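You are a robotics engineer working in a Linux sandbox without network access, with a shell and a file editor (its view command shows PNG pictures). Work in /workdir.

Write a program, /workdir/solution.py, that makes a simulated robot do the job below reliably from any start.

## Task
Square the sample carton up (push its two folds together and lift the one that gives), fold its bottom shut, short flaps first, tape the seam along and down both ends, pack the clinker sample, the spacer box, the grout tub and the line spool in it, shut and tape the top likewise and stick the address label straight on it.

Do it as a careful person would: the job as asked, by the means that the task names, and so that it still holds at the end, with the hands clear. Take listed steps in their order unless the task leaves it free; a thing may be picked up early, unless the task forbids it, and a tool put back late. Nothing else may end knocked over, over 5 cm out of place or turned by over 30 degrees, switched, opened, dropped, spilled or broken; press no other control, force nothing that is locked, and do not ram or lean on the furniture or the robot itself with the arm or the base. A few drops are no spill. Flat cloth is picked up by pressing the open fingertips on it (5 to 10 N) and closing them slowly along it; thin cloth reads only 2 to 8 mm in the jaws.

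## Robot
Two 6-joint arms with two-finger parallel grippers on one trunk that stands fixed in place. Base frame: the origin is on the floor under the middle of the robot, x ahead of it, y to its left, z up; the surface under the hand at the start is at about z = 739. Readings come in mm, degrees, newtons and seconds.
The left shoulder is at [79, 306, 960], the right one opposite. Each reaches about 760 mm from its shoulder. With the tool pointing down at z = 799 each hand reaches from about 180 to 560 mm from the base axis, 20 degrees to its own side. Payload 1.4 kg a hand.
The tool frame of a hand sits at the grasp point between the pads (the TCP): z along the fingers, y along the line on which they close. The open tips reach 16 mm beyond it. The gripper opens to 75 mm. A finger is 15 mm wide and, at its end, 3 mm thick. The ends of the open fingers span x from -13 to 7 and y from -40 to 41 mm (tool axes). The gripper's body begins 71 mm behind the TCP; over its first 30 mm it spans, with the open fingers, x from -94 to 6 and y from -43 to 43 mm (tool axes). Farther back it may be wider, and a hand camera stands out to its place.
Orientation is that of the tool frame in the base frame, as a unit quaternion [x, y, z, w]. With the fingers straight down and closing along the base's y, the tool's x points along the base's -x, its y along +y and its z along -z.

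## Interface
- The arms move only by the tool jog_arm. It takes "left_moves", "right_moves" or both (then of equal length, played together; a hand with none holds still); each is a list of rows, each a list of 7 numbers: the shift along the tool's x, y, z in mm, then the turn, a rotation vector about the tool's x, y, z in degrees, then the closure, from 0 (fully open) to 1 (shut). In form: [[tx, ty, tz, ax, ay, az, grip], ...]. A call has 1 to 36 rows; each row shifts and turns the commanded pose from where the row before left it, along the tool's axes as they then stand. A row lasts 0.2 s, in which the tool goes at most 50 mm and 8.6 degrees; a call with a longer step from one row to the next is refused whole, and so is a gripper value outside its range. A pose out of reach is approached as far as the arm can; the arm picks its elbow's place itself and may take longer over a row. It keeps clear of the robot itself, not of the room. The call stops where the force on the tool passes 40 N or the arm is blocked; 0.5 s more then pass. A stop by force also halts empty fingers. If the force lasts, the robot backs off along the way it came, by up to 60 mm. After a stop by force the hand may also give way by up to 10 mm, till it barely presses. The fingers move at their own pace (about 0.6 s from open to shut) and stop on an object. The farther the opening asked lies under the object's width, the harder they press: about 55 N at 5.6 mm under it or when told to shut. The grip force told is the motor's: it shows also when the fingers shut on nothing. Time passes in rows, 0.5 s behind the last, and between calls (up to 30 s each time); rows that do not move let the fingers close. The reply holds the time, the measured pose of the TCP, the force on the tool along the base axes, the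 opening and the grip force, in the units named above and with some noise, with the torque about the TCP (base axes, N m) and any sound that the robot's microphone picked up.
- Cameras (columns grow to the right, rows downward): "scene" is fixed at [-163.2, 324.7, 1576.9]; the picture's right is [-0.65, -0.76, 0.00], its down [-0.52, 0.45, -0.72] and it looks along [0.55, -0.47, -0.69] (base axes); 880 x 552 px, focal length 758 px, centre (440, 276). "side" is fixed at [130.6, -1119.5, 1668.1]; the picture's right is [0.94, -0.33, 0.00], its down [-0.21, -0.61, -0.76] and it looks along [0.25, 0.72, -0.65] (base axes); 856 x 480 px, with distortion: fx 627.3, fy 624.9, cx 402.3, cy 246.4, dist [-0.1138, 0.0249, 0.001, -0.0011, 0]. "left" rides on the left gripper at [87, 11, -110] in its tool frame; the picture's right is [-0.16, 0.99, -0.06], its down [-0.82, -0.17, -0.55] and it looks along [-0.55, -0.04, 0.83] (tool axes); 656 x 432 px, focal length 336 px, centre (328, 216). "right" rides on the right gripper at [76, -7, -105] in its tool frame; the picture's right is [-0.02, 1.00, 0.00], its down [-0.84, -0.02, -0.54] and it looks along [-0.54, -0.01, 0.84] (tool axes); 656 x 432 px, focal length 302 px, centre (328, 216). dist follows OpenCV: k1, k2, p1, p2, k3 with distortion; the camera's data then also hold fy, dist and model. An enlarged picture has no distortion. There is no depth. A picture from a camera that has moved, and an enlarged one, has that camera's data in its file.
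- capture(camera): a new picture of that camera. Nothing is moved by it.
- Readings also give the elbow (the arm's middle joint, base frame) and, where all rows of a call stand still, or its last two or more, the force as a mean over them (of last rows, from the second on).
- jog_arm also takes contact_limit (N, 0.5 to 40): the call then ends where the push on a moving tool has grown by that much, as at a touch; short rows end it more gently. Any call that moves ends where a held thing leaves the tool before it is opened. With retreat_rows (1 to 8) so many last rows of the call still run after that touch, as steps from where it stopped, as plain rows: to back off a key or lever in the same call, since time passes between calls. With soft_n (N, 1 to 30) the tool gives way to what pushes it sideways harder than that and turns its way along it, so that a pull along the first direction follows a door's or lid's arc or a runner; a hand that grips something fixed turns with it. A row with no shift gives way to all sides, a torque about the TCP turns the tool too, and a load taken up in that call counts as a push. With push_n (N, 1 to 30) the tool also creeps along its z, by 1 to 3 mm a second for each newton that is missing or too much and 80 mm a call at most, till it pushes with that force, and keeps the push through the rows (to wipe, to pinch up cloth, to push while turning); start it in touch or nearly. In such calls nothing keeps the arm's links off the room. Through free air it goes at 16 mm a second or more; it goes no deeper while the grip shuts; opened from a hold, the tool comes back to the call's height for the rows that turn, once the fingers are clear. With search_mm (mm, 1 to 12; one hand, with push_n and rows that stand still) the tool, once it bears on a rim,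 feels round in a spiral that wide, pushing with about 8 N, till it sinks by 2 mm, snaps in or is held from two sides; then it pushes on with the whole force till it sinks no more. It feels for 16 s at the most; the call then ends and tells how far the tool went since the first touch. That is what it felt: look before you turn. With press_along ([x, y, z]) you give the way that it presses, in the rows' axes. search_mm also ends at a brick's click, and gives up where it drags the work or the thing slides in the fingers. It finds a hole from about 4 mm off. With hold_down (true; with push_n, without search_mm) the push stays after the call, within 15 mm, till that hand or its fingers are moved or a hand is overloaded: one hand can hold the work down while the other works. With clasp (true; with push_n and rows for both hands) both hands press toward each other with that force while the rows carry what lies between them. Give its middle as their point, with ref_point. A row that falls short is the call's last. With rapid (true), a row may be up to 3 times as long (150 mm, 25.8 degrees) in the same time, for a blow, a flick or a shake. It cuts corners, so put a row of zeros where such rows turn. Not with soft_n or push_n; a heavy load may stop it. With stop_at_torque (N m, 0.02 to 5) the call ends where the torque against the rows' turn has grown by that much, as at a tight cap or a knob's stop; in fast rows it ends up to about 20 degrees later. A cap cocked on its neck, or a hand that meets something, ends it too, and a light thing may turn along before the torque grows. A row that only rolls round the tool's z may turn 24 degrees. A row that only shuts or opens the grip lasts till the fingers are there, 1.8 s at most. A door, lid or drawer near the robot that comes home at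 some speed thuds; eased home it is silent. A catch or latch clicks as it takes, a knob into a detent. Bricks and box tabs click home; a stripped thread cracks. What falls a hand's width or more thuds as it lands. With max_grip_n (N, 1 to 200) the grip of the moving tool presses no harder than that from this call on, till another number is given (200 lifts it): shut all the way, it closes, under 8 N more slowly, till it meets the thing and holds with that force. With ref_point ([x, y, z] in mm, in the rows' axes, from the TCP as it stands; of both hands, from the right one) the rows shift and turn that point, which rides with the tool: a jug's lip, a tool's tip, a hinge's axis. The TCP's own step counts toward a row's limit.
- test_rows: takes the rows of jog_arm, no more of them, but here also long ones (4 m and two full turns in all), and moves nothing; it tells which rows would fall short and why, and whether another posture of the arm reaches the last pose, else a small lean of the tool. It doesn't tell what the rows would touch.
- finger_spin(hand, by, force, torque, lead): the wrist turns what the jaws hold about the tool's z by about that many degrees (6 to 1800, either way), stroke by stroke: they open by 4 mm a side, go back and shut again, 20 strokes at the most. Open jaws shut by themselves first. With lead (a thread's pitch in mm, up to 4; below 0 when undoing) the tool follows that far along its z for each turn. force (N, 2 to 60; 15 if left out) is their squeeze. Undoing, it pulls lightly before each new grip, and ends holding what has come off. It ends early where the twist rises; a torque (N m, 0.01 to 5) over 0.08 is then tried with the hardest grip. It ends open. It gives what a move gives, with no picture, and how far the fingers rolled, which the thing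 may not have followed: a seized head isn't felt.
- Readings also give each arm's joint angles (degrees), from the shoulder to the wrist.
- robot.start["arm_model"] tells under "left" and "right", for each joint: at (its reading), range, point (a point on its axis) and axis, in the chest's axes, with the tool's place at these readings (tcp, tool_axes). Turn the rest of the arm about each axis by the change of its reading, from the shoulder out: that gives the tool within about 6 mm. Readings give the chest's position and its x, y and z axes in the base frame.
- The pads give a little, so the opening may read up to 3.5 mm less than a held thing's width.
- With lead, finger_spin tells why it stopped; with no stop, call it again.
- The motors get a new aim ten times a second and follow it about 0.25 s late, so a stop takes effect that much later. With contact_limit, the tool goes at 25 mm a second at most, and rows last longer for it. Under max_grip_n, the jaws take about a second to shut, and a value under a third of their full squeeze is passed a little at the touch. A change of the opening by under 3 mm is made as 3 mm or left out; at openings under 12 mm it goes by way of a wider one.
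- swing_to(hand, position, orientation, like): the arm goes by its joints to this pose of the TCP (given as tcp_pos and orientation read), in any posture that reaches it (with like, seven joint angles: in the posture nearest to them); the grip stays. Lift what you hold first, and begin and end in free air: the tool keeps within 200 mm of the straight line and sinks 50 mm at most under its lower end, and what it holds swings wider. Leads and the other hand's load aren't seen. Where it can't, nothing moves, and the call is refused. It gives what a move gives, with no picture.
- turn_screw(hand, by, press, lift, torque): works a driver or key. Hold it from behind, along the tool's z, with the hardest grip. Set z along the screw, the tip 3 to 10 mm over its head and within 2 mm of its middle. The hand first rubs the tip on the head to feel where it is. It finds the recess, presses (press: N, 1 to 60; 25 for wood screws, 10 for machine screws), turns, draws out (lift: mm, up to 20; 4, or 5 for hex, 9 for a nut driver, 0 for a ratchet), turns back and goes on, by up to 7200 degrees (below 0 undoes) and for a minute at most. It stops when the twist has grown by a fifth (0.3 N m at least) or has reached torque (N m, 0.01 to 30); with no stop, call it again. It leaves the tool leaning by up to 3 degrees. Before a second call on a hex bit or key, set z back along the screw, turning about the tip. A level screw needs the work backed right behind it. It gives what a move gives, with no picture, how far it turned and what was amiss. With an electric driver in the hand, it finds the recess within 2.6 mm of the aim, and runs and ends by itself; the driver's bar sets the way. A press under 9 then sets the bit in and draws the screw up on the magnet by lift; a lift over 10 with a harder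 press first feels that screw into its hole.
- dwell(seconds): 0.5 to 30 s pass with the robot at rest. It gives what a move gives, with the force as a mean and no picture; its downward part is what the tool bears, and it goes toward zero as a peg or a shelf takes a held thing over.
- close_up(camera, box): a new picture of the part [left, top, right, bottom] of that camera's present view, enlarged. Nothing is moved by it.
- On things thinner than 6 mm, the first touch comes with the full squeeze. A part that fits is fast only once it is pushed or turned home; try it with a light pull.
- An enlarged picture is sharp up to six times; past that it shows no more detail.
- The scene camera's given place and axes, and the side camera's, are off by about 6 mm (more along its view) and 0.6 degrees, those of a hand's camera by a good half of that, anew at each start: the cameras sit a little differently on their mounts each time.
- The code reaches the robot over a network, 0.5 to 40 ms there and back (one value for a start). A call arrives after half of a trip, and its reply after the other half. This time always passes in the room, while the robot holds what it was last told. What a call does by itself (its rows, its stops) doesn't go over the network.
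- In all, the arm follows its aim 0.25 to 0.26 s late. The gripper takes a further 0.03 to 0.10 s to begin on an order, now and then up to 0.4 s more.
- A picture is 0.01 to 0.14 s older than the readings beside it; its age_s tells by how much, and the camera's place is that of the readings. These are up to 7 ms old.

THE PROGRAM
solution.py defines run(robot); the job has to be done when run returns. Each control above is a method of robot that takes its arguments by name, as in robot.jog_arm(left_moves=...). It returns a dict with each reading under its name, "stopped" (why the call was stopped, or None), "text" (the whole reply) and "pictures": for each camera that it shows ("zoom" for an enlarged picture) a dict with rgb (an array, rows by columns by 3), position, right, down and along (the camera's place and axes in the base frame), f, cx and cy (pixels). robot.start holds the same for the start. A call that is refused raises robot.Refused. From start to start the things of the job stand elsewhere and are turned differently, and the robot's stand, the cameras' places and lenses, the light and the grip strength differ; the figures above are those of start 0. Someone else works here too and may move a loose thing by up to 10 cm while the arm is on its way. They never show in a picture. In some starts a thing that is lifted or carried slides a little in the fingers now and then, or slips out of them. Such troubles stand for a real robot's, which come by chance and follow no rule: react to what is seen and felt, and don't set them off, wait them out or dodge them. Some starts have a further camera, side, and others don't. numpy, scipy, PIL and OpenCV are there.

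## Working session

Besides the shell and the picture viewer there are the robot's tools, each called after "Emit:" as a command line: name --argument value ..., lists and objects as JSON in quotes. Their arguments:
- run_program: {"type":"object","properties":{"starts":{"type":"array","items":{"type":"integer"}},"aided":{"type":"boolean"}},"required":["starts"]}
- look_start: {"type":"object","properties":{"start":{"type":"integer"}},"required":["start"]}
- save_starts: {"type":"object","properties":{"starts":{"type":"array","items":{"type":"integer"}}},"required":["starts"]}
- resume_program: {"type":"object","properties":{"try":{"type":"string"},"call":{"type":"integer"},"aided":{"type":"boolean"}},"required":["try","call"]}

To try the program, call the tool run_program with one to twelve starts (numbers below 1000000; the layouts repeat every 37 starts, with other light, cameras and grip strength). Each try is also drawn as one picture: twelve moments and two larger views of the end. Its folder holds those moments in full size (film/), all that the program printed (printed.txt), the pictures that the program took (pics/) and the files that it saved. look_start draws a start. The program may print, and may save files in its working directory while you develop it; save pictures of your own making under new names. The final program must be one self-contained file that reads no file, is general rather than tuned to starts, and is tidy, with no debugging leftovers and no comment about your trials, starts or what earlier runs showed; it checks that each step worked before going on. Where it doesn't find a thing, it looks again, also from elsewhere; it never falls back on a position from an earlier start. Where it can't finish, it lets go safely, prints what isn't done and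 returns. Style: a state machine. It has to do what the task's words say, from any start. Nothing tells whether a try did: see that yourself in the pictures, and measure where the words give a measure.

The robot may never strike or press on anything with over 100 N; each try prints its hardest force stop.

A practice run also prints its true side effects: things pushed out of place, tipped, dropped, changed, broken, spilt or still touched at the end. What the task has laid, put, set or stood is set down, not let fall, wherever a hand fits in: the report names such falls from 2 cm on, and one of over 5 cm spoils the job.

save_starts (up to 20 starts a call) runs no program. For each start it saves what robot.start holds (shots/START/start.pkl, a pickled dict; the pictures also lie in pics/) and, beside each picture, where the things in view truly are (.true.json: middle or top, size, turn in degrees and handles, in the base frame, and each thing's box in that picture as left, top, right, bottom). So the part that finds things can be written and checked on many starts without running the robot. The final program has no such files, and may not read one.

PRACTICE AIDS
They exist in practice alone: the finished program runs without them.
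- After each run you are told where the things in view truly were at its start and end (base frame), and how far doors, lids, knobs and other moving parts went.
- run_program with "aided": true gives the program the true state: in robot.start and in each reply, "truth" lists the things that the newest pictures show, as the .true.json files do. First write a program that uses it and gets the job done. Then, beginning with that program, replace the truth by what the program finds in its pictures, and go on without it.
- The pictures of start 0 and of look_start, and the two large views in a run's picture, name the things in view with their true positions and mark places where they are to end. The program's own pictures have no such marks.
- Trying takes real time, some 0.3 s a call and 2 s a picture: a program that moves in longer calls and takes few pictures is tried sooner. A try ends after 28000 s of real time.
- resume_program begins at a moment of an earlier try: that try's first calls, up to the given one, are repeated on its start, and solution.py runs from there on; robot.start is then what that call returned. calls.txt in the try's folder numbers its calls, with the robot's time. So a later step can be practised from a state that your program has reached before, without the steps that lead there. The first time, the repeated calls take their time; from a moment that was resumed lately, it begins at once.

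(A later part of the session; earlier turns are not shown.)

```bash
cd /workdir && cat src/a_base.py src/b_arm.py src/c_view.py src/d_rig.py
```

```text
import collections
import functools
import itertools
import math

import cv2
import numpy as np
from scipy import ndimage, sparse, spatial
from scipy.spatial.transform import Rotation

X, Y, Z = np.eye(3)
SIDES = ("left", "right")
BENCH_HEIGHT = 739.0
CARTON, GUN, FEEDER = "sample carton", "tape gun", "label feeder"


class Trouble(Exception):
    """A step did not work out."""


def best_of(options, score, enough):
    """The first option that scores well enough, else the best one, with its score."""
    best, top = None, -math.inf
    for option in options:
        value = score(option)
        if value > top:
            best, top = option, value
        if value >= enough:
            break
    return best, top


def choose(options, score, purpose, enough=15.0, least=-3.0):
    best, top = best_of(options, score, enough)
    if top < least:
        raise Trouble(f"there is no room to {purpose}")
    return best


# ---------------------------------------------------------------- geometry

def vec(*values):
    return np.array(values, float)


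def norm(v):
    return float(np.linalg.norm(v))


def unit(v):
    v = np.asarray(v, float)
    return v / np.linalg.norm(v, axis=-1, keepdims=True)


def wrap(angle, period=360.0):
    return (angle + period / 2) % period - period / 2


def sin(angle):
    return math.sin(math.radians(angle))


def cos(angle):
    return math.cos(math.radians(angle))


def atan2(y, x):
    return math.degrees(math.atan2(y, x))


def heading(v):
    return atan2(v[1], v[0])


def rot(turn):
    """Rotation matrix of a rotation vector in degrees."""
    return cv2.Rodrigues(np.radians(np.asarray(turn, float)))[0]


def turn_of(matrix):
    """Rotation vector in degrees of a rotation matrix or pose."""
    return Rotation.from_matrix(matrix[:3, :3]).as_rotvec(degrees=True)


def pose(position=(0, 0, 0), axes=None):
    out = np.eye(4)
    out[:3, 3] = position
    if axes is not None:
        out[:3, :3] = axes[:3, :3]
    return out


def inverse(frame):
    return pose(-frame[:3, :3].T @ frame[:3, 3], frame[:3, :3].T)


def apply(frame, points):
    return np.asarray(points, float) @ frame[:3, :3].T + frame[:3, 3]


def shifted(frame, by):
    """The pose moved along the axes that it is given in."""
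    return pose(frame[:3, 3] + by, frame)


def about(point, turn):
    """The motion that turns by a rotation vector about a point."""
    point, matrix = np.asarray(point, float), rot(turn)
    return pose(point - matrix @ point, matrix)


def axes_zx(z, x):
    """Axes with the given z and with x as near to the given one as can be."""
    z = unit(z)
    y = unit(np.cross(z, x))
    return np.column_stack([np.cross(y, z), y, z])


def blend(a, b, share):
    turn = turn_of(a[:3, :3].T @ b[:3, :3])
    return pose(a[:3, 3] + share * (b[:3, 3] - a[:3, 3]), a[:3, :3] @ rot(share * turn))


def gap(a, b):
    """Distance and angle between two poses."""
    return norm(a[:3, 3] - b[:3, 3]), norm(turn_of(a[:3, :3].T @ b[:3, :3]))


def pointing(yaw, pitch=0.0, roll=0.0):
    """Tool axes: fingers down, then raised by pitch toward the heading yaw, rolled about themselves."""
    return rot(yaw * Z) @ rot(-pitch * Y) @ np.diag([-1.0, 1.0, -1.0]) @ rot(roll * Z)


# ---------------------------------------------------------------- arm model

class Chain:
    """Kinematics of one arm: a turntable, three parallel pitch joints, a wrist yaw and a roll."""

    USED = [0, 1, 3, 4, 5, 6]
    STIFFNESS = vec(78, 75, 75, 9.5, 9.5, 9.5)
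    MASS = vec(0, 1.47, 0.98, 0.47, 0.4, 0.7)

    def __init__(self, model, chest):
        self.base = np.eye(4)
        self.at = np.array(model["at"])[self.USED]
        self.range = np.array(model["range"])[self.USED]
        self.point = np.array(model["point"])[self.USED] + chest
        self.axis = unit(np.array(model["axis"])[self.USED])
        self.tool = pose(np.array(model["tcp"]) + chest,
                         Rotation.from_matrix(np.array(model["tool_axes"]).T).as_matrix())
        upright = vec(0, 0, 90, 90, 90, 0)
        links = self.links(upright)
        self.tool = links[-1] @ self.tool
        self.point = np.array([apply(link, p) for link, p in zip(links, self.point)])
        self.axis = np.array([link[:3, :3] @ a for link, a in zip(links, self.axis)])
        self.at = upright
        self.foot = self.point[0]
        wrist = vec(self.point[5][0], self.foot[1], self.point[4][2])
        self.wrist_in_tool = apply(inverse(self.tool), wrist)
        self.wrist_drop = self.point[3][2] - wrist[2]
        upper, fore = self.point[2] - self.point[1], self.point[3] - self.point[2]
        self.upper, self.fore = norm(upper), norm(fore)
        self.fore_lean = atan2(fore[0], fore[2])
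        self.sense = np.sign([self.axis[0][2], self.axis[4][0], self.axis[5][2]])
        self.centre = np.array([self.foot, self.point[1] + upper / 2, self.point[2] + fore / 2,
                                wrist + vec(30, 0, 15), wrist, apply(self.tool, (-36, 0, -95))])

    def links(self, joints):
        """The motion of each link from the reference posture, for one posture or a stack of them."""
        change = np.radians(np.asarray(joints) - self.at)
        out, total = [], self.base
        for k, (point, axis) in enumerate(zip(self.point, self.axis)):
            twist = np.zeros((4, 4))
            twist[:3, :3] = [[0, -axis[2], axis[1]], [axis[2], 0, -axis[0]], [-axis[1], axis[0], 0]]
            twist[:3, 3] = -twist[:3, :3] @ point
            angle = change[..., k, None, None]
            total = total @ (np.eye(4) + np.sin(angle) * twist + (1 - np.cos(angle)) * (twist @ twist))
            out.append(total)
        return out

    def forward(self, joints):
        return self.links(joints)[-1] @ self.tool

    def skeleton(self, joints):
        """The joints' axes, a point on each and the links' centres of mass."""
        links = np.array(self.links(joints))
        turned = [np.einsum("kij,kj->ki", links[:, :3, :3], v) for v in (self.axis, self.point, self.centre)]
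        return turned[0], turned[1] + links[:, :3, 3], turned[2] + links[:, :3, 3]

    def droop(self, joints):
        """Degrees by which the arm's own weight turns each joint beyond its reading, through flex and play."""
        axes, points, centres = self.skeleton(joints)
        outward = np.triu(np.tile(self.MASS, (6, 1)))
        torques = np.cross(outward @ centres - outward.sum(1, keepdims=True) * points, axes)[:, 2] * 0.00981
        return vec(0, 0.05, 0.05, 0.3, 0.3, 0.3) * torques + vec(0, 0, 0, 0.13, 0.13, 0.13) * np.tanh(torques / 0.05)

    def give(self, joints, point, force):
        """Degrees by which the soft joints stay behind their command while a point of the hand exerts a force."""
        axes, points, _ = self.skeleton(joints)
        return np.degrees(np.cross(axes, point - points) @ force / 1000 / self.STIFFNESS)

    def solve(self, tool):
        """Joint angles for a tool pose, and the degrees left to the nearest limit (below 0: out of reach)."""
        tool = inverse(self.base) @ tool
        wrist = apply(tool, self.wrist_in_tool)
        yaw = heading(wrist - self.foot)
        c, s = cos(yaw), sin(yaw)
        m = np.array([[c, s, 0], [-s, c, 0], [0, 0, 1]]) @ tool[:3, :3] @ self.tool[:3, :3].T
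        side = math.degrees(math.asin(max(-1.0, min(1.0, -m[1, 2]))))
        pitch, roll = atan2(m[0, 2], m[2, 2]), atan2(m[1, 0], m[1, 1])
        out = math.hypot(*(wrist - self.foot)[:2]) - (self.point[1][0] - self.foot[0]) + self.wrist_drop * sin(pitch)
        up = wrist[2] - self.point[1][2] + self.wrist_drop * cos(pitch)
        span = math.hypot(out, up)
        beyond = max(0.0, span - self.upper - self.fore)
        bend = (span ** 2 - self.upper ** 2 - self.fore ** 2) / (2 * self.upper * self.fore)
        bend = math.degrees(math.acos(max(-1.0, min(1.0, bend))))
        shoulder = atan2(out, up) - atan2(self.fore * sin(bend), self.upper + self.fore * cos(bend))
        elbow = bend - self.fore_lean
        joints = self.at + vec(yaw * self.sense[0], shoulder, elbow, pitch - shoulder - elbow,
                               side * self.sense[1], roll * self.sense[2])
        spare = min((joints - self.range[:, 0]).min(), (self.range[:, 1] - joints).min(), bend - 12 - beyond)
        return joints, float(spare)

    def balls(self, joints, hand):
        """The hand's balls (given in the tool frame), the wrist and the arm as balls in the base frame."""
        links = self.links(joints)
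        motor = apply(self.tool, self.wrist_in_tool) + 60 * X
        parts = [(links[5] @ self.tool, hand),
                 (links[3], string_of_balls(motor, self.point[3], 33, 3)),
                 (links[2], string_of_balls(self.point[3], self.point[2], 33, 8)),
                 (links[1], string_of_balls(self.point[2], (self.point[1] + self.point[2]) / 2, 45, 3))]
        return np.concatenate([carried(link, balls) for link, balls in parts], axis=-2)


def string_of_balls(start, end, radius, count):
    return np.array([(*p, radius) for p in np.linspace(start, end, count)])


def carried(frame, balls):
    """Balls (x, y, z, radius) moved by a pose or by each of a stack of poses."""
    centres = balls[:, :3] @ np.swapaxes(frame[..., :3, :3], -1, -2) + frame[..., None, :3, 3]
    return np.concatenate([centres, np.broadcast_to(balls[:, 3:], (*centres.shape[:-1], 1))], axis=-1)


@functools.lru_cache(maxsize=None)
def hand_balls(width):
    """Motor, palm and fingers as balls in the tool frame."""
    balls = [(-44, 0, z, 31) for z in (-115, -145, -175)]
    balls += [(x, y, -78, 14) for x in (-80, -44, -8) for y in (-36, 0, 36)]
    for way in (-1, 1):
        for back in (0, 0.25, 0.5, 0.75, 1):
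            radius = 2 + 10 * back
            balls += [(x, way * (width / 2 + radius), 14 - 68 * back, radius)
                      for x in np.linspace(-11 - 71 * back, 7 - radius, 2 + int(2 * back))]
    return np.array(balls, float)


class Block:
    """A box, or a cylinder along its frame's z."""

    def __init__(self, frame, size, colour=None):
        """The size of a box has three numbers, that of a cylinder two."""
        self.frame, self.size, self.colour = frame, size, colour
        self.half = vec(size[0], size[-2], size[-1]) / 2
        self.rounding = self.half[0] if len(size) == 2 else 0.0

    def moved(self, motion):
        return Block(motion @ self.frame, self.size, self.colour)

    def distance(self, points):
        out = np.abs((points - self.frame[:3, 3]) @ self.frame[:3, :3]) - self.half
        x, y, z = out[..., 0] + self.rounding, out[..., 1] + self.rounding, out[..., 2]
        side = np.hypot(np.maximum(x, 0), np.maximum(y, 0)) + np.minimum(np.maximum(x, y), 0) - self.rounding
        return np.hypot(np.maximum(side, 0), np.maximum(z, 0)) + np.minimum(np.maximum(side, z), 0)

    def hides(self, points, eye):
        """Which of the points it hides from the eye."""
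        back = inverse(self.frame)
        eye, half = apply(back, eye), self.half - 0.4
        way = apply(back, points) - eye + 1e-9
        enter, leave = np.sort([(-half - eye) / way, (half - eye) / way], axis=0)
        if self.rounding:
            square, middle = (way[:, :2] ** 2).sum(1), -way[:, :2] @ eye[:2]
            chord = np.sqrt(np.maximum(middle ** 2 - square * (eye[:2] @ eye[:2] - half[0] ** 2), 0))
            enter[:, :2], leave[:, :2] = ((middle - chord) / square)[:, None], ((middle + chord) / square)[:, None]
        return np.maximum(enter.max(1), 0) < np.minimum(leave.min(1), 1)


def trunk(base):
    return [Block(base @ pose((-40, 0, 430)), (400, 1200, 860)),
            *(Block(base @ pose((62, y, 900)), (150, 230)) for y in (-300, 300))]


def block_clearance(balls, blocks):
    return np.min([(block.distance(balls[..., :3]) - balls[..., 3]).min(axis=-1) for block in blocks], axis=0)


def ball_clearance(balls, others):
    a, b = balls[..., :3], others[:, :3]
    square = (a ** 2).sum(-1)[..., None] + (b ** 2).sum(-1) - 2 * a @ b.T
    return (np.sqrt(np.maximum(square, 0)) - balls[..., 3:] - others[:, 3]).min(axis=(-1, -2))


def route(chain, start, goal, clearance, margin):
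    """Postures of a free way between two postures, by up to two stations; None where none is found."""
    lever = vec(7, 7, 6, 4, 3, 2)
    ends = clearance(np.array([start, goal])) - 2

    def length(a, b):
        return np.linalg.norm((a - b) * lever, axis=-1)

    def leg(a, b):
        return np.linspace(a, b, int(length(a, b) / 20) + 2)[1:]

    def free(postures):
        near = [room + margin / 200 * length(postures, end) for room, end in zip(ends, (start, goal))]
        return clearance(postures) >= np.minimum(margin, np.minimum(*near))

    if free(leg(start, goal)).all():
        return leg(start, goal)
    random = np.random.default_rng(0)
    low, high = chain.range[:, 0] + 5, chain.range[:, 1] - 5
    low[2] = 28
    for count in (150, 700):
        stations = start + np.clip(random.uniform(-0.5, 1.5, (count, 1)), 0, 1) * (goal - start)
        stations += (random.normal(0, 20, (count, 6)) - vec(0, 12, 0, 0, 0, 0)) * random.uniform(0.2, 1.5, (count, 1))
        stations = np.clip(stations, low, high)
        stations = stations[free(stations)]
        first = [s for s in stations if free(leg(start, s)).all()]
        last = [s for s in stations if free(leg(s, goal)).all()]
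        pairs = sorted(itertools.product(first, last), key=lambda p: length(start, p[0]) + length(*p) + length(p[1], goal))
        for a, b in pairs[:60] + pairs[60::max(1, len(pairs) // 400)]:
            if free(leg(a, b)).all():
                return np.vstack([leg(start, a), leg(a, b), leg(b, goal)])
    return None


# ---------------------------------------------------------------- pictures

def camera_pose(picture):
    axes = np.column_stack([picture["right"], picture["down"], picture["along"]])
    return pose(picture["position"], Rotation.from_matrix(axes).as_matrix())


class View:
    """A picture without distortion, with its camera's pose as told and as it truly is."""

    def __init__(self, camera, picture, frame, arms):
        self.camera, self.told = camera, camera_pose(picture)
        self.rgb, self.f, self.centre = np.asarray(picture["rgb"]), picture["f"], vec(picture["cx"], picture["cy"]) - 0.5
        if picture.get("dist") is not None:
            lens, plain = (np.array([[self.f, 0, self.centre[0]], [0, fy, self.centre[1]], [0, 0, 1]])
                           for fy in (picture.get("fy", self.f), self.f))
            self.rgb = cv2.undistort(self.rgb, lens, np.array(picture["dist"], float), None, plain)
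        self.place(frame, arms)

    def project(self, points):
        local = (points - self.frame[:3, 3]) @ self.frame[:3, :3]
        depth = local[..., 2:]
        return np.where(depth > 20, self.centre + self.f * local[..., :2] / np.maximum(depth, 20), -1000.0)

    def place(self, frame, arms):
        """Set the true pose and find the pixels that no arm covers."""
        self.frame = frame
        covered = np.zeros(self.rgb.shape[:2], np.uint8)
        ring = np.array([(cos(a), sin(a), 0) for a in range(0, 360, 30)])
        for part in arms:
            for *centre, radius in carried(inverse(self.frame), part):
                if norm(centre) > radius + 25 and centre[2] > 0:
                    rim = centre + (radius + 9) * ring @ axes_zx(centre, X + 0.1 * Y).T
                    pixels = self.centre + self.f * rim[:, :2] / np.maximum(rim[:, 2:], 3)
                    cv2.fillConvexPoly(covered, cv2.convexHull(pixels.astype(np.int32)), 1)
        covered[:3] = covered[-3:] = covered[:, :3] = covered[:, -3:] = 1
        self.open = 1 - covered

    def shows(self, points):
        return sample(self.open, self.project(points), cv2.INTER_NEAREST) > 0

    def colours(self, points):
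        return sample(self.rgb, self.project(points))

    def scale(self, points):
        """Millimetres that a pixel covers at these points."""
        return np.maximum((points - self.frame[:3, 3]) @ self.frame[:3, 2], 20) / self.f


def sample(image, pixels, how=cv2.INTER_LINEAR):
    grid = np.asarray(pixels, np.float32).reshape(len(pixels), -1, 2)
    return cv2.remap(image, grid, None, how, borderMode=cv2.BORDER_REPLICATE).reshape(pixels.shape[:-1] + image.shape[2:])


def bench_grid(height, pitch):
    """Points over the whole bench at one height; rows run along x, columns along y."""
    x, y = np.meshgrid(np.arange(170, 800, pitch), np.arange(-900, 460, pitch), indexing="ij")
    return np.dstack([x, y, np.full(x.shape, float(height))])


# ---------------------------------------------------------------- motion

Aim = collections.namedtuple("Aim", "tool give")


def as_aim(target):
    return target if isinstance(target, Aim) else Aim(target, np.zeros(6))


def whole(legs):
    return [aim for leg in legs.values() for aim in leg]


class Hand:
    """One arm. Its targets are true tool poses, or aims that also exert a force."""

    FRICTION = vec(0.15, 0.3, 0.22, 0.2, 0.27, 0.25)

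    def __init__(self, rig, side, start):
        self.rig, self.side, self.way = rig, side, 1 if side == "left" else -1
        self.model, self.chain = (Chain(start["arm_model"][side], vec(*start["chest position"])) for _ in range(2))
        self.chain.base = pose(-BENCH_HEIGHT * Z)
        self.take(start)
        self.camera = inverse(self.read) @ camera_pose(start["pictures"][side])
        self.mount = np.eye(4)
        self.jaws = self.width
        self.load, self.weight, self.load_centre = np.zeros((0, 4)), 0.0, np.zeros(3)
        self.start_from_here()

    def take(self, reply):
        self.read = pose(reply[self.side + "_tcp_pos"], Rotation.from_quat(reply[self.side + "_orientation"]).as_matrix())
        self.joints = np.array(reply[self.side + "_joint angles"])[Chain.USED]
        self.force = np.array(reply.get(self.side + "_mean force", reply[self.side + "_wrist_force"]))
        self.width = reply[self.side + "_gripper_width"]

    def start_from_here(self):
        self.command, self.aim, self.lead, self.adrift = self.read, Aim(self.tool, -self.sag(self.tool)), np.zeros(6), True

    def carry(self, balls=(), weight=0.0, centre=(0, 0, 0)):
        """Tell what the hand holds: its balls, its weight and where that acts, in the tool frame."""
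        tool, give = self.aim.tool, self.aim.give + self.sag(self.aim.tool)
        self.load, self.weight, self.load_centre = np.reshape(balls, (-1, 4)), weight, centre
        self.aim = Aim(tool, give - self.sag(tool))

    def sag(self, tool):
        return self.pushing(tool, apply(tool, self.load_centre), self.weight * Z).give if self.weight else np.zeros(6)

    @property
    def other(self):
        return self.rig.right if self is self.rig.left else self.rig.left

    @property
    def tool(self):
        """Where the tool truly is."""
        return self.chain.forward(self.joints + self.chain.droop(self.joints))

    def bearing(self, point):
        """The heading from the arm's foot to a point."""
        return heading(point - apply(self.chain.base, self.chain.foot))

    def shape(self, width=None):
        lens = self.camera[:3, 3] - 7 * self.camera[:3, 2]
        width = max(self.width, self.jaws) if width is None else width
        return np.vstack([[(*lens, 17)], string_of_balls(lens, vec(5, 0, -115), 6, 4)[1:], hand_balls(round(width)), self.load])

    def body(self):
        return self.chain.balls(self.joints, self.shape())

    def pushing(self, tool, point, force):
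        return Aim(tool, self.chain.give(self.chain.solve(tool)[0], point, force))

    def readings_for(self, tool):
        joints, spare = self.chain.solve(tool)
        if spare < -8:
            raise Trouble(f"the {self.side} hand cannot reach {tool[:3, 3].round()}")
        return joints - self.chain.droop(joints)

    def command_for(self, joints, aim):
        low, high = self.model.range.T
        joints = joints + aim.give + self.sag(aim.tool)
        return self.model.forward(np.clip(joints, np.maximum(low + 1, vec(-180, -180, 22, -180, 0, -180)), high - 1))

    def rows_to(self, aim, count):
        """Rows (command, aim, lead) to an aim; each joint is led on by as much as its friction holds it back."""
        start, out = self.aim, []
        before = self.readings_for(start.tool)
        for share in np.linspace(0, 1, count + 1)[1:]:
            self.aim = Aim(blend(start.tool, aim.tool, share), start.give + share * (aim.give - start.give))
            joints = self.readings_for(self.aim.tool)
            self.lead = np.clip(self.lead + joints - before,
                                np.minimum(self.lead, -self.FRICTION), np.maximum(self.lead, self.FRICTION))
            out.append((self.command_for(joints + self.lead, self.aim), self.aim, self.lead))
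            before = joints
        return out

    def move(self, *targets, **how):
        return self.rig.move({self: targets}, **how)

    def settle(self):
        """In free air, take out the error that friction has left."""
        for gain in (1.0, 0.8):
            if gap(self.tool, self.aim.tool)[0] < 1.8:
                break
            self.lead = self.lead + gain * np.clip(self.readings_for(self.aim.tool) - self.joints, -1, 1)
            self.move(self.aim, hold=1)

    def grip(self, width, force=200.0, hold=1):
        self.jaws = width
        return self.move(self.aim, hold=hold, max_grip_n=force)

    def clearance(self, joints, blocks=None, width=None):
        """Room around the arm in one posture or a stack of them."""
        balls = self.chain.balls(joints, self.shape(width))
        return np.minimum(block_clearance(balls, self.rig.obstacles() if blocks is None else blocks),
                          block_clearance(balls[..., :-3, :], trunk(self.chain.base)) - 15)

    def margin(self, targets, blocks=None, width=None):
        """How well the arm can take all these poses: its least room in mm, a degree to a joint's end counting as 3."""
        postures, least = [], math.inf
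        for target in targets:
            joints, spare = self.chain.solve(as_aim(target).tool)
            if spare < 0:
                return spare - 100
            postures.append(joints)
            least = min(least, 3 * spare)
        return min(least, self.clearance(np.array(postures), blocks, width).min())

    def choose(self, ways, purpose, width=0):
        """The first of several ways (name of a leg: its targets) of working on the carton that the arm can take well."""
        blocks = self.rig.obstacles("backdrop", CARTON)
        return choose(ways, lambda legs: self.margin(whole(legs), blocks, width), purpose)

    def body_at(self, target, width=None):
        return self.chain.balls(self.chain.solve(as_aim(target).tool)[0], self.shape(width))

    def free_room(self, joints):
        return np.minimum(self.clearance(joints), ball_clearance(self.chain.balls(joints, self.shape()), self.other.body()))

    def travel(self, target, jaws=None, step=35.0):
        """Go to a pose round all known obstacles."""
        tool = as_aim(target).tool
        if jaws is not None:
            self.jaws = jaws
        for margin in (30, 12):
            way = route(self.chain, self.chain.solve(self.aim.tool)[0], self.chain.solve(tool)[0], self.free_room, margin)
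            if way is not None:
                break
        else:
            raise Trouble(f"the {self.side} hand finds no free way to {tool[:3, 3].round()}")
        self.lead = np.clip(self.lead, -self.FRICTION, self.FRICTION)
        self.move(*self.chain.forward(way[:-1]), tool, step=step)
        if self.adrift:
            self.adrift = False
            self.rig.call("swing_to", hand=self.side, position=self.command[:3, 3].tolist(),
                          orientation=Rotation.from_matrix(self.command[:3, :3]).as_quat().tolist(),
                          like=np.insert(self.joints, 2, 0).tolist())

    def reach(self, targets, jaws):
        """Travel to the first target and go on straight, coming to rest exactly on the last."""
        self.travel(targets[0], jaws)
        self.move(*targets[1:], step=12)
        self.settle()


class Rig:
    """Both arms, the cameras and the things (name: blocks) that the arms have to keep off."""

    def __init__(self, robot):
        self.robot = robot
        self.left, self.right = self.hands = [Hand(self, side, robot.start) for side in SIDES]
        self.fixed = {name: View(name, picture, shifted(camera_pose(picture), -BENCH_HEIGHT * Z), [])
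                      for name, picture in robot.start["pictures"].items() if name not in SIDES}
        self.things = {}
        self.heard = ""

    def obstacles(self, *but):
        return [block for name, blocks in self.things.items() if name not in but for block in blocks]

    def call(self, control, **arguments):
        try:
            reply = getattr(self.robot, control)(**arguments)
        except self.robot.Refused as refusal:
            raise Trouble(f"{control} was refused: {refusal}") from None
        for hand in self.hands:
            if hand.side + "_tcp_pos" in reply:
                hand.take(reply)
        self.heard += str(reply.get("heard", ""))
        return reply

    def move(self, paths, step=35.0, turn=7.0, hold=0, **options):
        """Lead one hand or both (hand: targets) through their targets in step, straight from each to the next."""
        before = {hand: (hand.aim, hand.lead) for hand in paths}
        rows = {hand: [] for hand in paths}
        try:
            for targets in zip(*paths.values()):
                aims = dict(zip(paths, map(as_aim, targets)))
                gaps = [gap(*(hand.command_for(hand.readings_for(a.tool), a) for a in (hand.aim, aim)))
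                        for hand, aim in aims.items()]
                count = max(1, *(math.ceil(max(way / step, angle / turn)) for way, angle in gaps))
                for hand, aim in aims.items():
                    rows[hand] += hand.rows_to(aim, count)
        finally:
            for hand in paths:
                hand.aim, hand.lead = before[hand]
        rows = {hand: part + part[-1:] * hold for hand, part in rows.items()}
        for first in range(0, len(rows[hand]), 36):
            self.jog({hand: part[first:first + 36] for hand, part in rows.items()}, options)

    def jog(self, rows, options):
        moves = {}
        for hand, part in rows.items():
            commands = [hand.command] + [row[0] for row in part]
            steps = [inverse(a) @ b for a, b in zip(commands, commands[1:])]
            closure = min(1.0, max(0.0, 1 - hand.jaws / 75))
            moves[hand.side + "_moves"] = [np.round([*s[:3, 3], *turn_of(s), closure], 7).tolist() for s in steps]
        verdict = self.call("test_rows", **moves)["text"]
        if "fall short" in verdict:
            raise Trouble(verdict)
        reply = self.call("jog_arm", **moves, **options)
        stop = reply["stopped"] or next((key for key in reply if "out of reach" in key), None)
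        for hand, part in rows.items():
            hand.command, hand.aim, hand.lead = part[-1]
            if stop:
                hand.start_from_here()
        if stop:
            raise Trouble(stop)

    def view_of(self, camera, picture):
        if camera in SIDES:
            hand = self.hands[SIDES.index(camera)]
            correction = hand.tool @ hand.mount @ inverse(hand.model.forward(hand.joints))
        else:
            correction = self.fixed[camera].frame @ inverse(self.fixed[camera].told)
        return View(camera, picture, correction @ camera_pose(picture), [hand.body() for hand in self.hands])

    def see(self, camera):
        return self.view_of(camera, self.call("capture", camera=camera)["pictures"][camera])

    def close_ups(self, centre, radius):
        """Enlarged pictures of a ball of space from the fixed cameras."""
        views = []
        for camera, whole in self.fixed.items():
            middle, reach, size = whole.project(centre), radius / whole.scale(centre), whole.rgb.shape[1::-1]
            box = np.clip([middle - reach, middle + reach], 0, size).astype(int)
            if (box[1] - box[0]).min() > max(16, 0.6 * reach):
                reply = self.call("close_up", camera=camera, box=box.ravel().tolist())
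                views.append(self.view_of(camera, reply["pictures"]["zoom"]))
        return views
```

```bash
cd /workdir && cat src/g_things.py src/h_poses.py src/i_scene.py src/j_porter.py
```

```text
# ---------------------------------------------------------------- the things

def placed(x, y, yaw, z=0.0):
    return pose((x, y, z), rot(yaw * Z))


def cuboid(colour, x, y, yaw, length, width, height):
    return [Block(placed(x, y, yaw, height / 2), (length, width, height), colour)]


def drum(colour, core, share, x, y, yaw, diameter, height):
    """A cylinder whose top shows a smaller circle."""
    return [Block(placed(x, y, yaw, height / 2), (diameter, height), colour),
            Block(placed(x, y, yaw, height - 1), (share * diameter, 2), core)]


HANDLE, ROLLER = vec(-128, -28, 0), vec(106, -59, 0)


def tape_gun(x, y, yaw):
    """The gun on its side, by the middle of its roll; x points from the handle toward the head."""
    frame = placed(x, y, yaw, 29)
    return [Block(frame, (108, 48), "orange"), Block(frame, (75, 50), "red"),
            Block(frame @ pose(HANDLE), (120, 19, 30), "red"), Block(frame @ pose(ROLLER), (24, 52), "dark")]


def gun_balls():
    """The gun as balls in its own frame."""
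    return np.vstack([[(27 * cos(a), 27 * sin(a), 0, 29) for a in range(0, 360, 45)],
                      string_of_balls(HANDLE - 48 * X, HANDLE + 48 * X, 14, 5),
                      string_of_balls(ROLLER - 16 * Z, ROLLER + 16 * Z, 12, 3), [(72, -36, 0, 22)]])


def feeder(x, y, yaw):
    """The label feeder, by the middle of its label; x points from the label's free end into the feeder."""
    return [Block(placed(x, y, yaw, 75), (115, 77, 1), "white"),
            Block(placed(x, y, yaw, 37) @ pose(30 * X), (109, 118, 74), "dark")]


def bench_edge(x, y, yaw):
    return [Block(placed(x, y, yaw), (1, 900, 1))]


class Carton:
    """The carton's shape. Its frame sits in the middle of the tube: z to the end in work, y to the left wall.

    Flaps are listed left, right, front, back; 0 degrees is in line with the wall and 90 is shut.
    """

    def __init__(self, x, y, yaw, lying, sealed, corner=90.0, flaps=(0, 0, 0, 0)):
        self.place, self.lying, self.sealed, self.corner, self.flaps = vec(x, y, yaw), lying, sealed, corner, vec(*flaps)
        self.across = vec(sin(corner), -cos(corner), 0)
        if lying:
            self.frame = placed(x, y, yaw, 4) @ pose(axes=rot(-90 * Y)) @ pose(80 * self.across)
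        else:
            self.frame = placed(x, y, yaw, 54.5 if sealed else 130.5)

    def wall(self, k):
        """The frame in the middle of a wall: x outward, z as the carton's."""
        side = vec(-self.across[1], self.across[0], 0)
        middle, outward = ((110 * Y, side), (-110 * Y, -side), (-80 * self.across, -X), (80 * self.across, X))[k]
        return self.frame @ pose(middle + 2 * outward, axes_zx(Z, outward))

    def blocks(self):
        """Walls and flaps, without the shut flaps that it stands on."""
        out = []
        for k, angle in enumerate(self.flaps):
            wall, (length, hinge) = self.wall(k), (160, 46.5) if k < 2 else (220, 50.5)
            out.append(Block(wall, (4, length, 2 * hinge)))
            for way, turn in ((1, angle), (-1, 90 * self.sealed))[:1 if self.sealed and not self.lying else 2]:
                flap = wall @ pose((-2, 0, way * hinge), rot(-way * turn * Y)) @ pose((2, 0, way * 40))
                out.append(Block(flap, (4, length - 6, 80)))
        return out


def flat_carton(x, y, yaw):
    return Carton(x, y, yaw, True, False, 2).blocks()


Kind = collections.namedtuple("Kind", "shape sizes yaws")
HALF_TURN = range(0, 180, 10)
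KINDS = {
    "sample carton": Kind(flat_carton, (), range(-60, 61, 2)),
    "label feeder": Kind(feeder, (), range(-48, 49, 6)),
    "tape gun": Kind(tape_gun, (), range(-120, 121, 3)),
    "spare roll": Kind(functools.partial(drum, "orange", None, 0.74), (103, 49), [0]),
    "crayon pack": Kind(functools.partial(cuboid, "yellow"), (151, 60, 22), HALF_TURN),
    "grout tub": Kind(functools.partial(drum, "blue", "blue", 0.82), (54, 38), [0]),
    "line spool": Kind(functools.partial(drum, None, "orange", 0.8), (52, 37), [0]),
    "spacer box": Kind(functools.partial(cuboid, "green"), (80, 48, 35), HALF_TURN),
    "clinker sample": Kind(functools.partial(cuboid, "brick"), (115, 52, 25), HALF_TURN),
}


# ---------------------------------------------------------------- ways of the hands

TIP = vec(-3, 0, 16)
TOP, END = 54.5, 114.0


def touching(hand, point, axes, force=(0, 0, 0), spot=TIP):
    """The aim that puts a spot of the hand on a point and exerts a force there."""
    tool = pose(point - axes[:3, :3] @ spot, axes)
    return hand.pushing(tool, point, np.asarray(force, float)) if any(force) else as_aim(tool)


def on(hand, frame, point, axes, down=0.0, spot=TIP):
    """The same with the point and the axes given in a frame, pressing downward."""
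    return touching(hand, apply(frame, point), frame[:3, :3] @ axes, -down * Z, spot)


def on_flap(box, across, y, aside, roll, droop=0, out=0):
    """The tool's pose on the back flap while that is in line with its wall."""
    return box @ pose(80 * across + vec(2, y, 110 + out), rot(droop * Y) @ pointing(-90, aside, roll))


def raising(lying, upright, y, aside, roll, droop, lean):
    """The way of a hand that takes a lying carton by its upper flap, rolls it upright and leaves it.

    The fingers start drooping against the flap and end leaning outward; the flap bends to suit.
    """
    first, last = (on_flap(carton.frame, carton.across, y, aside, roll, -lean) for carton in (lying, upright))
    path = [on_flap(lying.frame, lying.across, y, aside, roll, droop, 50 - droop / 2)]
    for angle in range(0, 91, 10):
        frame = blend(lying.frame, upright.frame, angle / 90)
        tool = on_flap(frame, lying.across, y, aside, roll, max(0, droop - angle) + min(0, 90 - angle - lean))
        height = first[2, 3] * cos(angle) + last[2, 3] * sin(angle) + 4 * (0 < angle < 90)
        path.append(pose((*blend(first, last, angle / 90)[:2, 3], height), tool))
    return path + [on_flap(upright.frame, upright.across, y, aside, roll, -lean - 8, 52)]


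def tipping(hand, box, height, first, last):
    """A hand's legs in rolling the carton over its far edge: the outer finger presses on an end wall, near its front."""
    def at(angle, force=0, out=0, back=0):
        lean, edge = max(first - angle, last), vec(84, 0, -130.5)
        slide = np.interp(angle, (0, 40, 70, 90), (0, 117 + 0.8 * height, 117 + 0.8 * height, 210))
        point = apply(about(edge, angle * Y), (-66, hand.way * (END + out), height)) - slide * X + back * rot(-lean * Y)[:, 2]
        axes = rot(-lean * Y) @ pointing(-90 * hand.way, 27, -90 * hand.way)
        return touching(hand, apply(box, point), box[:3, :3] @ axes, force * (0.1 * Z - hand.way * box[:3, 1]),
                        TIP + 37.5 * hand.way * np.sign(axes[1, 1]) * Y)

    return {"reach": [at(0, 0, 25, 30), at(0, 0, 12)], "clasp": [at(0), at(0, 6)],
            "roll": [at(angle, 6) for angle in range(10, 91, 10)], "leave": [at(90), at(90, 0, 15), at(90, 0, 25, 45)]}


def short_fold(hand, box, way, start, pitch):
    """The legs of folding a short flap (way: 1 left, -1 right): pinched at first, then pressed by the outer finger."""
    def at(angle, tilt, down=0, width=60, reach=52):
        point = apply(pose((0, 112 * way, 46.5), rot(angle * way * X)), (-3, 2 * way * (width > 0), reach))
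        return on(hand, box, point, rot(tilt * way * X) @ pointing(0, pitch), down, TIP + way * width / 2 * Y)

    return {"reach": [at(start, start, 0, 0, 110), at(start, start, 0, 0)],
            "fold": [at(angle, angle, 3, 0) for angle in np.linspace(start, 55, 5)[1:]],
            "open": [at(60, 50, 4)],
            "press": [at(70, 30, 5), at(85, 0, 6), at(100, 0, 6), at(113, 0, 6)],
            "leave": [at(90, 0), at(66, 0), at(30, 0, reach=115)]}


def long_fold(hand, box, way, start, pitch):
    """The legs of folding a long flap (way: 1 back, -1 front), pinched at its left corner."""
    def at(angle, down=0, out=0):
        axes = pointing(-90, pitch)
        return on(hand, box @ pose((80 * way, 0, 50.5), rot(-angle * way * Y)), vec(2 * way, 76, 53) - out * axes[:, 2], axes, down)

    angles = np.linspace(start, 76, 8)
    return {"reach": [at(start, 0, 62), at(start)], "begin": [at(angle, 4) for angle in angles[:4]],
            "fold": [at(angle, 5) for angle in angles[4:]], "leave": [at(76), at(76, 0, 64)]}


def ironing(hand, box, lean):
    """The legs of keeping both short flaps down with the fingers' slanted backs."""
    def at(y, height, down=0):
        axes = rot(-max(lean, lean - 11 + 0.16 * height - 0.17 * y) * Y) @ pointing(90, 33, 180)
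        return on(hand, box, (-8, y, 50.5 + height), axes, down, vec(-53, 0, -22))

    return {"reach": [at(-50, 115), at(0, 25), at(0, -5, 5)], "leave": [at(0, 20), at(-50, 60), at(-90, 110)]}


def keeping(hand, box, lean):
    """The legs of keeping the long flaps down at their right ends: first the back one, then both with a finger on each."""
    def at(x, height, down=0):
        return on(hand, box, (x, -72, TOP + height), rot(-(lean + 0.3 * max(0, height - 20)) * Y) @ pointing(90, -5, 180), down)

    return {"reach": [at(22, 45), at(22, 15), at(22, 15, 5)], "back": [at(22, 0, 12)], "lift": [at(22, 6), at(22, 42)],
            "spread": [at(0, 42)], "both": [at(0, 16), at(0, 14, 11)], "shut": [at(0, 0, 18)], "leave": [at(0, 0), at(0, 42)]}


def forking(hand, box, pitch):
    """The legs of holding both long flaps shut from the left."""
    def at(y, height, down=0):
        return on(hand, box, (0, y, TOP + height), pointing(-90, pitch + (y - 60) / 4), down, TIP + 10 * X)

    return {"reach": [at(130, 45), at(60, 25)], "press": [at(60, 0, down) for down in (3, 11, 19)],
            "leave": [at(60, 0), at(66, 15), at(130, 45)]}


def pressing(hand, box, spot, axes, force):
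    """The legs of pressing the shut fingers on a spot of the carton's top."""
    def at(height, down=0):
        return on(hand, box, (*spot, TOP + height), axes, down, TIP - np.clip(100 * axes[2], (-10, -3, 0), (10, 3, 0)))

    return {"reach": [at(30), at(8)], "press": [at(0, down) for down in np.linspace(0, force, 4)], "leave": [at(0), at(30)]}


def taping(hand, box, grip):
    """The legs of rolling the gun up the right wall, along the seam and down the left wall, and of tipping its blade in."""
    def at(y, z, facing, lean, force=0, off=0):
        normal = vec(0, sin(facing), cos(facing))
        gun = box @ pose(vec(0, y, z) + (12 + off) * normal, rot(-lean * X) @ axes_zx(-X, -Z)) @ pose(-ROLLER)
        return hand.pushing(gun @ shifted(grip, -29 * Z), apply(gun, ROLLER), -force * box[:3, :3] @ normal)

    return {"reach": [at(-END, 45, -90, -28, off=50), at(-END, 0, -90, -30, off=12)],
            "stick": [at(-END, 0, -90, -30), at(-END, 0, -90, -30, 5.5)],
            "climb": [at(-END, 30, -90, -30, 5), at(-END, TOP, -90, -30, 2)],
            "begin": [*(at(-END, TOP, facing, 6 + 0.4 * facing, 2) for facing in (-60, -30, 0)),
                      at(-100, TOP, 0, 6, 6), at(-20, TOP, 0, 0, 6)],
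            "end": [at(60, TOP, 0, 40, 6), at(106, TOP, 0, 59, 4), *(at(END, TOP, facing, 59, 2) for facing in (0, 30, 60, 90)),
                    at(END, 35, 90, 59, 4), at(END, -26, 90, 59, 4)],
            "cut": [at(END, -26, 90, lean, 4, (47 - lean) / 2) for lean in (46, 40, 34, 28)],
            "leave": [at(END, -26, 90, 44), at(END, -20, 90, 44, off=30), at(END, 110, 90, 30, off=30), at(-60, TOP, 0, 0, off=50)]}


def peeling(hand, place, pitch, roll):
    """The legs of taking the label by its free end and peeling it off the feeder."""
    def at(x, z):
        return on(hand, placed(*place, 75), (x, 0, z), pointing(0, pitch, roll))

    return {"reach": [at(-95, 22), at(-70, 8), at(-44, 0)], "peel": [at(-42, 15), at(-35, 40), at(-20, 70), at(-10, 100), at(-10, 140)]}


def laying(hand, box, pitch, roll):
    """The legs of laying the label along the seam, far end first, and of drawing the fingers out from under it."""
    def at(y, height):
        return on(hand, box, (0, y, TOP + height), pointing(-90, pitch, roll))

    return {"reach": [at(44, 100)], "lay": [at(44 - height ** 2 / 220, height) for height in (55, 40, 25, 12, 5)],
            "open": [at(44, 9)], "leave": [at(100, 9), at(150, 45)]}


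# ---------------------------------------------------------------- the scene

LINE_OF_SIGHT = unit((-0.3, 0, 0.95))


class Scene:
    """Where the things are, as last seen, and the ways to look at them."""

    def __init__(self, rig):
        self.rig, self.places, self.carton, self.edge = rig, {}, None, None

    def note(self, name, place, floor=0.0):
        self.places[name] = vec(*place)
        self.rig.things[name] = [block.moved(pose(floor * Z)) for block in KINDS[name].shape(*place)]
        if name == CARTON:
            self.carton = Carton(*place, True, False, 2)

    def note_carton(self, carton):
        self.carton, self.rig.things[CARTON] = carton, carton.blocks()

    def survey(self):
        """Look over the bench from many sides, calibrate on these views and find the bench in them."""
        rig, views, postures = self.rig, [], []
        rig.things = {"unseen": [Block(pose((600, 0, -39)), (900, 2000, 340)), Block(pose((820, 0, 111)), (400, 2000, 500))]}
        rig.right.travel(rig.right.chain.forward(vec(*SURVEY["right"][-1])), 0)
        for hand in rig.hands:
            for joints in SURVEY[hand.side]:
                hand.travel(hand.chain.forward(vec(*joints)), 0)
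                hand.move(hand.aim)
                views.append(rig.see(hand.side))
                postures.append([rig.left.joints, rig.right.joints])
        for y in (130, -200, -530):
            views += rig.close_ups(vec(480, y, 0), 270)
        calibrate(rig, views, postures + postures[-1:] * (len(views) - len(postures)))
        self.edge = placed(*scan(bench_edge, (), np.arange(-14, 14, 0.5), views,
                                 lambda grid: (abs(grid[..., 1] + 200) < 3) & (grid[..., 0] < 430))[0])
        self.note_bench()
        return views

    def note_bench(self):
        """The bench counts as a little lower than it is; a slanted wall stands for all that is at its back."""
        backdrop = self.edge @ pose((400, 0, 0), rot(35 * Y)) @ pose((100, 0, 150))
        self.rig.things = {"bench": [Block(self.edge @ pose((400, 0, -60)), (800, 2000, 100))],
                           "backdrop": [Block(backdrop, (200, 2000, 400))]}

    def clear_of(self, points, *but):
        """How far each point is from the nearest known thing on the bench."""
        blocks = self.rig.obstacles("bench", "backdrop", *but)
        return np.min([np.full(points.shape[:-1], 999.0), *(block.distance(points) for block in blocks)], axis=0)

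    def find(self, name, views, radius=math.inf):
        """Look for a thing in these views within a radius of its last place; tell whether it was found."""
        kind, last = KINDS[name], self.places.get(name)
        sizes = kind.sizes if last is None else last[3:]
        spread = [4, 4, 0.7 * np.ptp(kind.yaws[:2]), *(0.06 * (last is None) * size for size in sizes)]
        others = self.rig.obstacles("bench", "backdrop", name)

        def allowed(grid):
            coarse = self.clear_of(grid[::4, ::4] + 15 * Z, name) > 5
            near = True if last is None else np.linalg.norm(grid[..., :2] - last[:2], axis=-1) < radius
            return cv2.resize(np.uint8(coarse), grid.shape[1::-1]) * near * (apply(inverse(self.edge), grid)[..., 0] > 0)

        best, top = None, 0.0
        for guess in scan(kind.shape, sizes, kind.yaws, views, allowed):
            middle = vec(*guess[:2], 20)
            nearest = sorted((view for view in views if view.shows(middle[None])[0]), key=lambda view: view.scale(middle))
            place, quality = fit(kind.shape, [*guess, *sizes], spread, nearest[:6], others)
            if quality > top:
                best, top = place, quality
        self.quality = top
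        if top > 0.35:
            self.note(name, best)
        return top > 0.35

    def viewpoint(self, hand, point, distance, turn=0):
        """A free pose from which the hand's camera looks at a point."""
        bearing = hand.bearing(point) + turn
        poses = (pose(point, pointing(bearing + aside, pitch)) @ pose(-hand.camera[:3, 3] - far * distance * LINE_OF_SIGHT)
                 for far in (1, 1.3, 0.85) for aside in (0, -25, 25, -50, 50) for pitch in (15, 30, 0, 45))
        return choose(poses, lambda tool: min(hand.margin([tool]), ball_clearance(hand.body_at(tool), hand.other.body())),
                      "look at the work", enough=30, least=10)

    def look(self, hand, point, distance=330, turn=0):
        hand.travel(self.viewpoint(hand, point, distance, turn))
        hand.move(hand.aim)
        return self.rig.see(hand.side)

    def locate(self, name, hand):
        """Find a thing again, first from where the hand is and then from elsewhere; tell how far it has moved."""
        last = self.places[name]
        middle = vec(*last[:2], 20)
        views = [self.rig.see(hand.side), *self.rig.close_ups(middle, 250)]
        for turn, radius in ((0, 130), (35, 160), (-35, 250), (None, math.inf)):
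            if self.find(name, views, radius):
                return norm(self.places[name][:2] - last[:2])
            if turn is not None:
                views.append(self.look(hand, middle, 380, turn))
        raise Trouble(f"the {name} is not to be seen")

    def glance(self, centre, radius):
        """New pictures from where the hands are and from the fixed cameras."""
        return [*(self.rig.see(side) for side in SIDES), *self.rig.close_ups(centre, radius)]

    def track(self, shift=6.0, turn=2.5, corner=0.0, flaps=0.0):
        """Correct the carton's state by new pictures, the numbers telling how unsure it is; tell whether it was found."""
        old = self.carton
        views, others = self.glance(old.frame[:3, 3], 260), self.rig.obstacles("bench", "backdrop", CARTON)
        guess, spread = vec(*old.place, old.corner, *old.flaps), vec(shift, shift, turn, corner, *np.broadcast_to(flaps, 4))

        def carton_at(x, y, yaw, angle, *angles):
            return Carton(x, y, yaw, old.lying, old.sealed, angle, angles)

        def fitted(start, doubt):
            return fit(lambda *state: carton_at(*state).blocks(), start, doubt, views, others)

        state, quality = fitted(guess, spread)
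        if quality < 0.38:
            starts = (guess + np.pad(offset, (0, 6)) for offset in itertools.product(range(-90, 91, 45), repeat=2))
            rough = max((fitted(start, np.pad((16, 16, 8), (0, 5))) for start in starts), key=lambda result: result[1])
            state, quality = max((state, quality), fitted(rough[0], spread), key=lambda result: result[1])
        self.views, self.quality = views, quality
        if quality > 0.28:
            self.note_carton(carton_at(*state))
        return quality > 0.28

    def expect(self, flaps):
        old = self.carton
        self.note_carton(Carton(*old.place, old.lying, old.sealed, old.corner, flaps))


# ---------------------------------------------------------------- carrying things

Handling = collections.namedtuple("Handling", "width squeeze weight centre balls grips turns")
Transfer = collections.namedtuple("Transfer", "name hand grip take put goal site margin")
Site = collections.namedtuple("Site", "places floor descent play enough", defaults=(0.0, (70 * Z, 20 * Z), 10.0, 14.0))
Site.__doc__ = """Where a thing may be set down: places (x, y, yaw), their height, the way down, the jaws' play, the room asked."""
LOADS = {"clinker sample": (30, 2.5), "grout tub": (12, 0.8), "line spool": (15, 0.5), "spacer box": (10, 0.5)}  # squeeze, weight
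REST = {"left": pose((260, 400, 210), pointing(20)), "right": pose((210, -490, 210), pointing(-50))}
WORKING_GRIP = pose((-86, HANDLE[1], 28), pointing(0, 10, 180))


def outline(blocks, spacing=14):
    """Small balls along the edges of blocks."""
    points = np.vstack([apply(block.frame, edge_marks(block, spacing)[0] * block.half) for block in blocks])
    return np.column_stack([points, np.ones(len(points))])


def handling(name, place):
    """How a thing is held; its centre, its balls and the grips (tool poses) are given from under its middle."""
    if name == GUN:
        grips = [WORKING_GRIP, *(pose((x, HANDLE[1], 28), pointing(0, tilt)) for x, tilt in ((-92, 30), (-86, 45), (-106, 15)))]
        return Handling(21, 200, 4.5, vec(-14, -10, 29), carried(pose(29 * Z), gun_balls()), grips, (0,))
    width, height = place[-2:]
    tilts = (*sorted(range(-35, 36, 5), key=abs), 45, 55)
    grips = [pose((0, 0, max(height - 7, 22) + abs(tilt) / 9), pointing(0, tilt)) for tilt in tilts]
    return Handling(width, *LOADS[name], height / 2 * Z, outline(KINDS[name].shape(0, 0, 0, *place[3:])[:1]), grips,
                    range(0, 360, 15 if len(place) == 5 else 180))


class Porter:
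    """Takes loose things up and sets them down."""

    def __init__(self, rig, scene):
        self.rig, self.scene = rig, scene

    def stance(self, hand, name, grip, site):
        """The best tool pose for holding a thing by a grip at one of a site's places, that place, and its margin."""
        how, blocks = handling(name, self.scene.places[name]), self.rig.obstacles("backdrop", name)

        def tools():
            for lean, place, turn in itertools.product(sorted(range(-25, 26, 5), key=abs), site.places, how.turns):
                yield placed(*place[:2], place[2] + turn, site.floor) @ about(grip[:3, 3], lean * X) @ grip, place, lean

        def score(option):
            tool, _, lean = option
            margin = hand.margin([tool, *(shifted(tool, up) for up in site.descent)], blocks, how.width + site.play)
            return min(margin, site.enough + 4) - abs(lean) * site.enough / 70

        (tool, place, _), margin = best_of(tools(), score, site.enough)
        return tool, place, margin

    def pick_up(self, hand, name, grip, place):
        return self.stance(hand, name, grip, Site([place], play=18.0))

    def plan(self, name, hands, site, grips=None):
        """The best way for one of the hands to bring a thing to a site."""
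        place = self.scene.places[name]

        def transfers():
            for hand, grip in itertools.product(hands, grips or handling(name, place).grips):
                take, _, first = self.pick_up(hand, name, grip, place)
                put, goal, second = self.stance(hand, name, grip, site) if first > -3 else (None, None, first)
                yield Transfer(name, hand, grip, take, put, goal, site, min(first, second))

        return best_of(transfers(), lambda transfer: transfer.margin, site.enough)[0]

    def approach(self, name, planner):
        """Bring a hand over a thing, look again, and plan anew for as long as the thing turns out to lie elsewhere."""
        for _ in range(4):
            transfer, before = planner(), self.scene.places[name]
            if transfer.margin < -3:
                raise Trouble(f"no hand can get at the {name}")
            hand = transfer.hand
            hand.travel(shifted(transfer.take, 70 * Z), 75)
            hand.settle()
            if self.scene.locate(name, hand) < 6 and gap(hand.tool, transfer.take)[0] < 80:
                now = self.scene.places[name]
                turn = wrap(now[2] - before[2], 180) if len(KINDS[name].yaws) > 1 else 0
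                return transfer._replace(take=placed(*now[:2], turn) @ inverse(placed(*before[:2], 0)) @ transfer.take)
        raise Trouble(f"the {name} does not stay in its place")

    def take(self, transfer):
        name, hand, grip, tool = transfer[:4]
        how = handling(name, self.scene.places[name])
        hand.jaws = min(75, how.width + 18)
        hand.move(shifted(tool, 45 * Z), step=8)
        hand.settle()
        hand.move(tool, step=10)
        hand.settle()
        hand.grip(0, how.squeeze, hold=3)
        if abs(hand.width - how.width) > 7:
            hand.grip(min(75, how.width + 18))
            hand.move(shifted(tool, 70 * Z), step=15)
            raise Trouble(f"the {hand.side} hand did not get the {name}")
        del self.rig.things[name]
        self.hold(name, hand, grip)
        hand.move(shifted(tool, 70 * Z), step=12)

    def hold(self, name, hand, grip):
        how = handling(name, self.scene.places[name])
        hand.carry(carried(inverse(grip), how.balls), how.weight, apply(inverse(grip), how.centre))

    def true_grip(self, transfer):
        """The grip as the cameras show it, for a thing may slide in the fingers."""
        name, hand, grip = transfer[:3]
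        blocks, tool = KINDS[name].shape(0, 0, 0, *self.scene.places[name][3:]), hand.tool

        def slid(*slip):
            return grip @ pose(slip[:3], rot(slip[3:]))

        hand.carry()
        views = self.scene.glance((tool @ inverse(grip))[:3, 3], 200)
        slip, quality = fit(lambda *slip: [block.moved(tool @ inverse(slid(*slip))) for block in blocks],
                            np.zeros(6), (6, 1, 4, 0.5, 4, 0.5), views, self.rig.obstacles("bench", "backdrop"))
        seen_slip(self, name, slip, quality, views, [block.moved(tool @ inverse(slid(*slip))) for block in blocks], hand, grip)
        grip = slid(*slip) if quality > 0.3 else grip
        self.hold(name, hand, grip)
        return grip

    def put(self, transfer):
        name, hand, site = transfer.name, transfer.hand, transfer.site
        load = carried(transfer.put, hand.load)
        tool = shifted(transfer.put, (site.floor - 1 - (load[:, 2] - load[:, 3]).min()) * Z)
        way = [shifted(tool, up) for up in site.descent]
        hand.travel(way[0], step=25)
        for stop in way[1:]:
            hand.move(stop, step=15)
            hand.settle()
        hand.move(tool, step=6, hold=1)
        hand.carry()
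        hand.move(tool, step=5)
        hand.grip(hand.width + 11, hold=2)
        self.scene.note(name, (*transfer.goal[:3], *self.scene.places[name][3:]), site.floor)
        hand.move(*way[::-1], step=15)

    def bring(self, name, hands, site):
        def planner():
            transfer = self.plan(name, hands, site)
            transfer.hand.other.travel(REST[transfer.hand.other.side])
            return transfer

        transfer = self.approach(name, planner)
        self.take(transfer)
        self.put(transfer)
        return transfer.hand

    def free_places(self, name, places, keep_out):
        """Those of the places (x, y, yaw) where a thing lies on the bench, clear of other things and of some balls."""
        sizes, others = self.scene.places[name][3:], self.rig.obstacles("bench", "backdrop", name)
        balls, on_bench = handling(name, self.scene.places[name]).balls, inverse(self.scene.edge)
        known = carried(on_bench, outline(self.rig.obstacles("bench", "backdrop")))[:, 1]
        for room, place in itertools.product((20, 9), places):
            there = carried(placed(*place), balls)
            inward, along = carried(on_bench, there).T[:2]
            if 10 < inward.min() and inward.max() < 350 and known.min() < along.min() and along.max() < known.max() + 10:
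                if block_clearance(there, others) > room and block_clearance(keep_out, KINDS[name].shape(*place, *sizes)) > 10:
                    yield place
```

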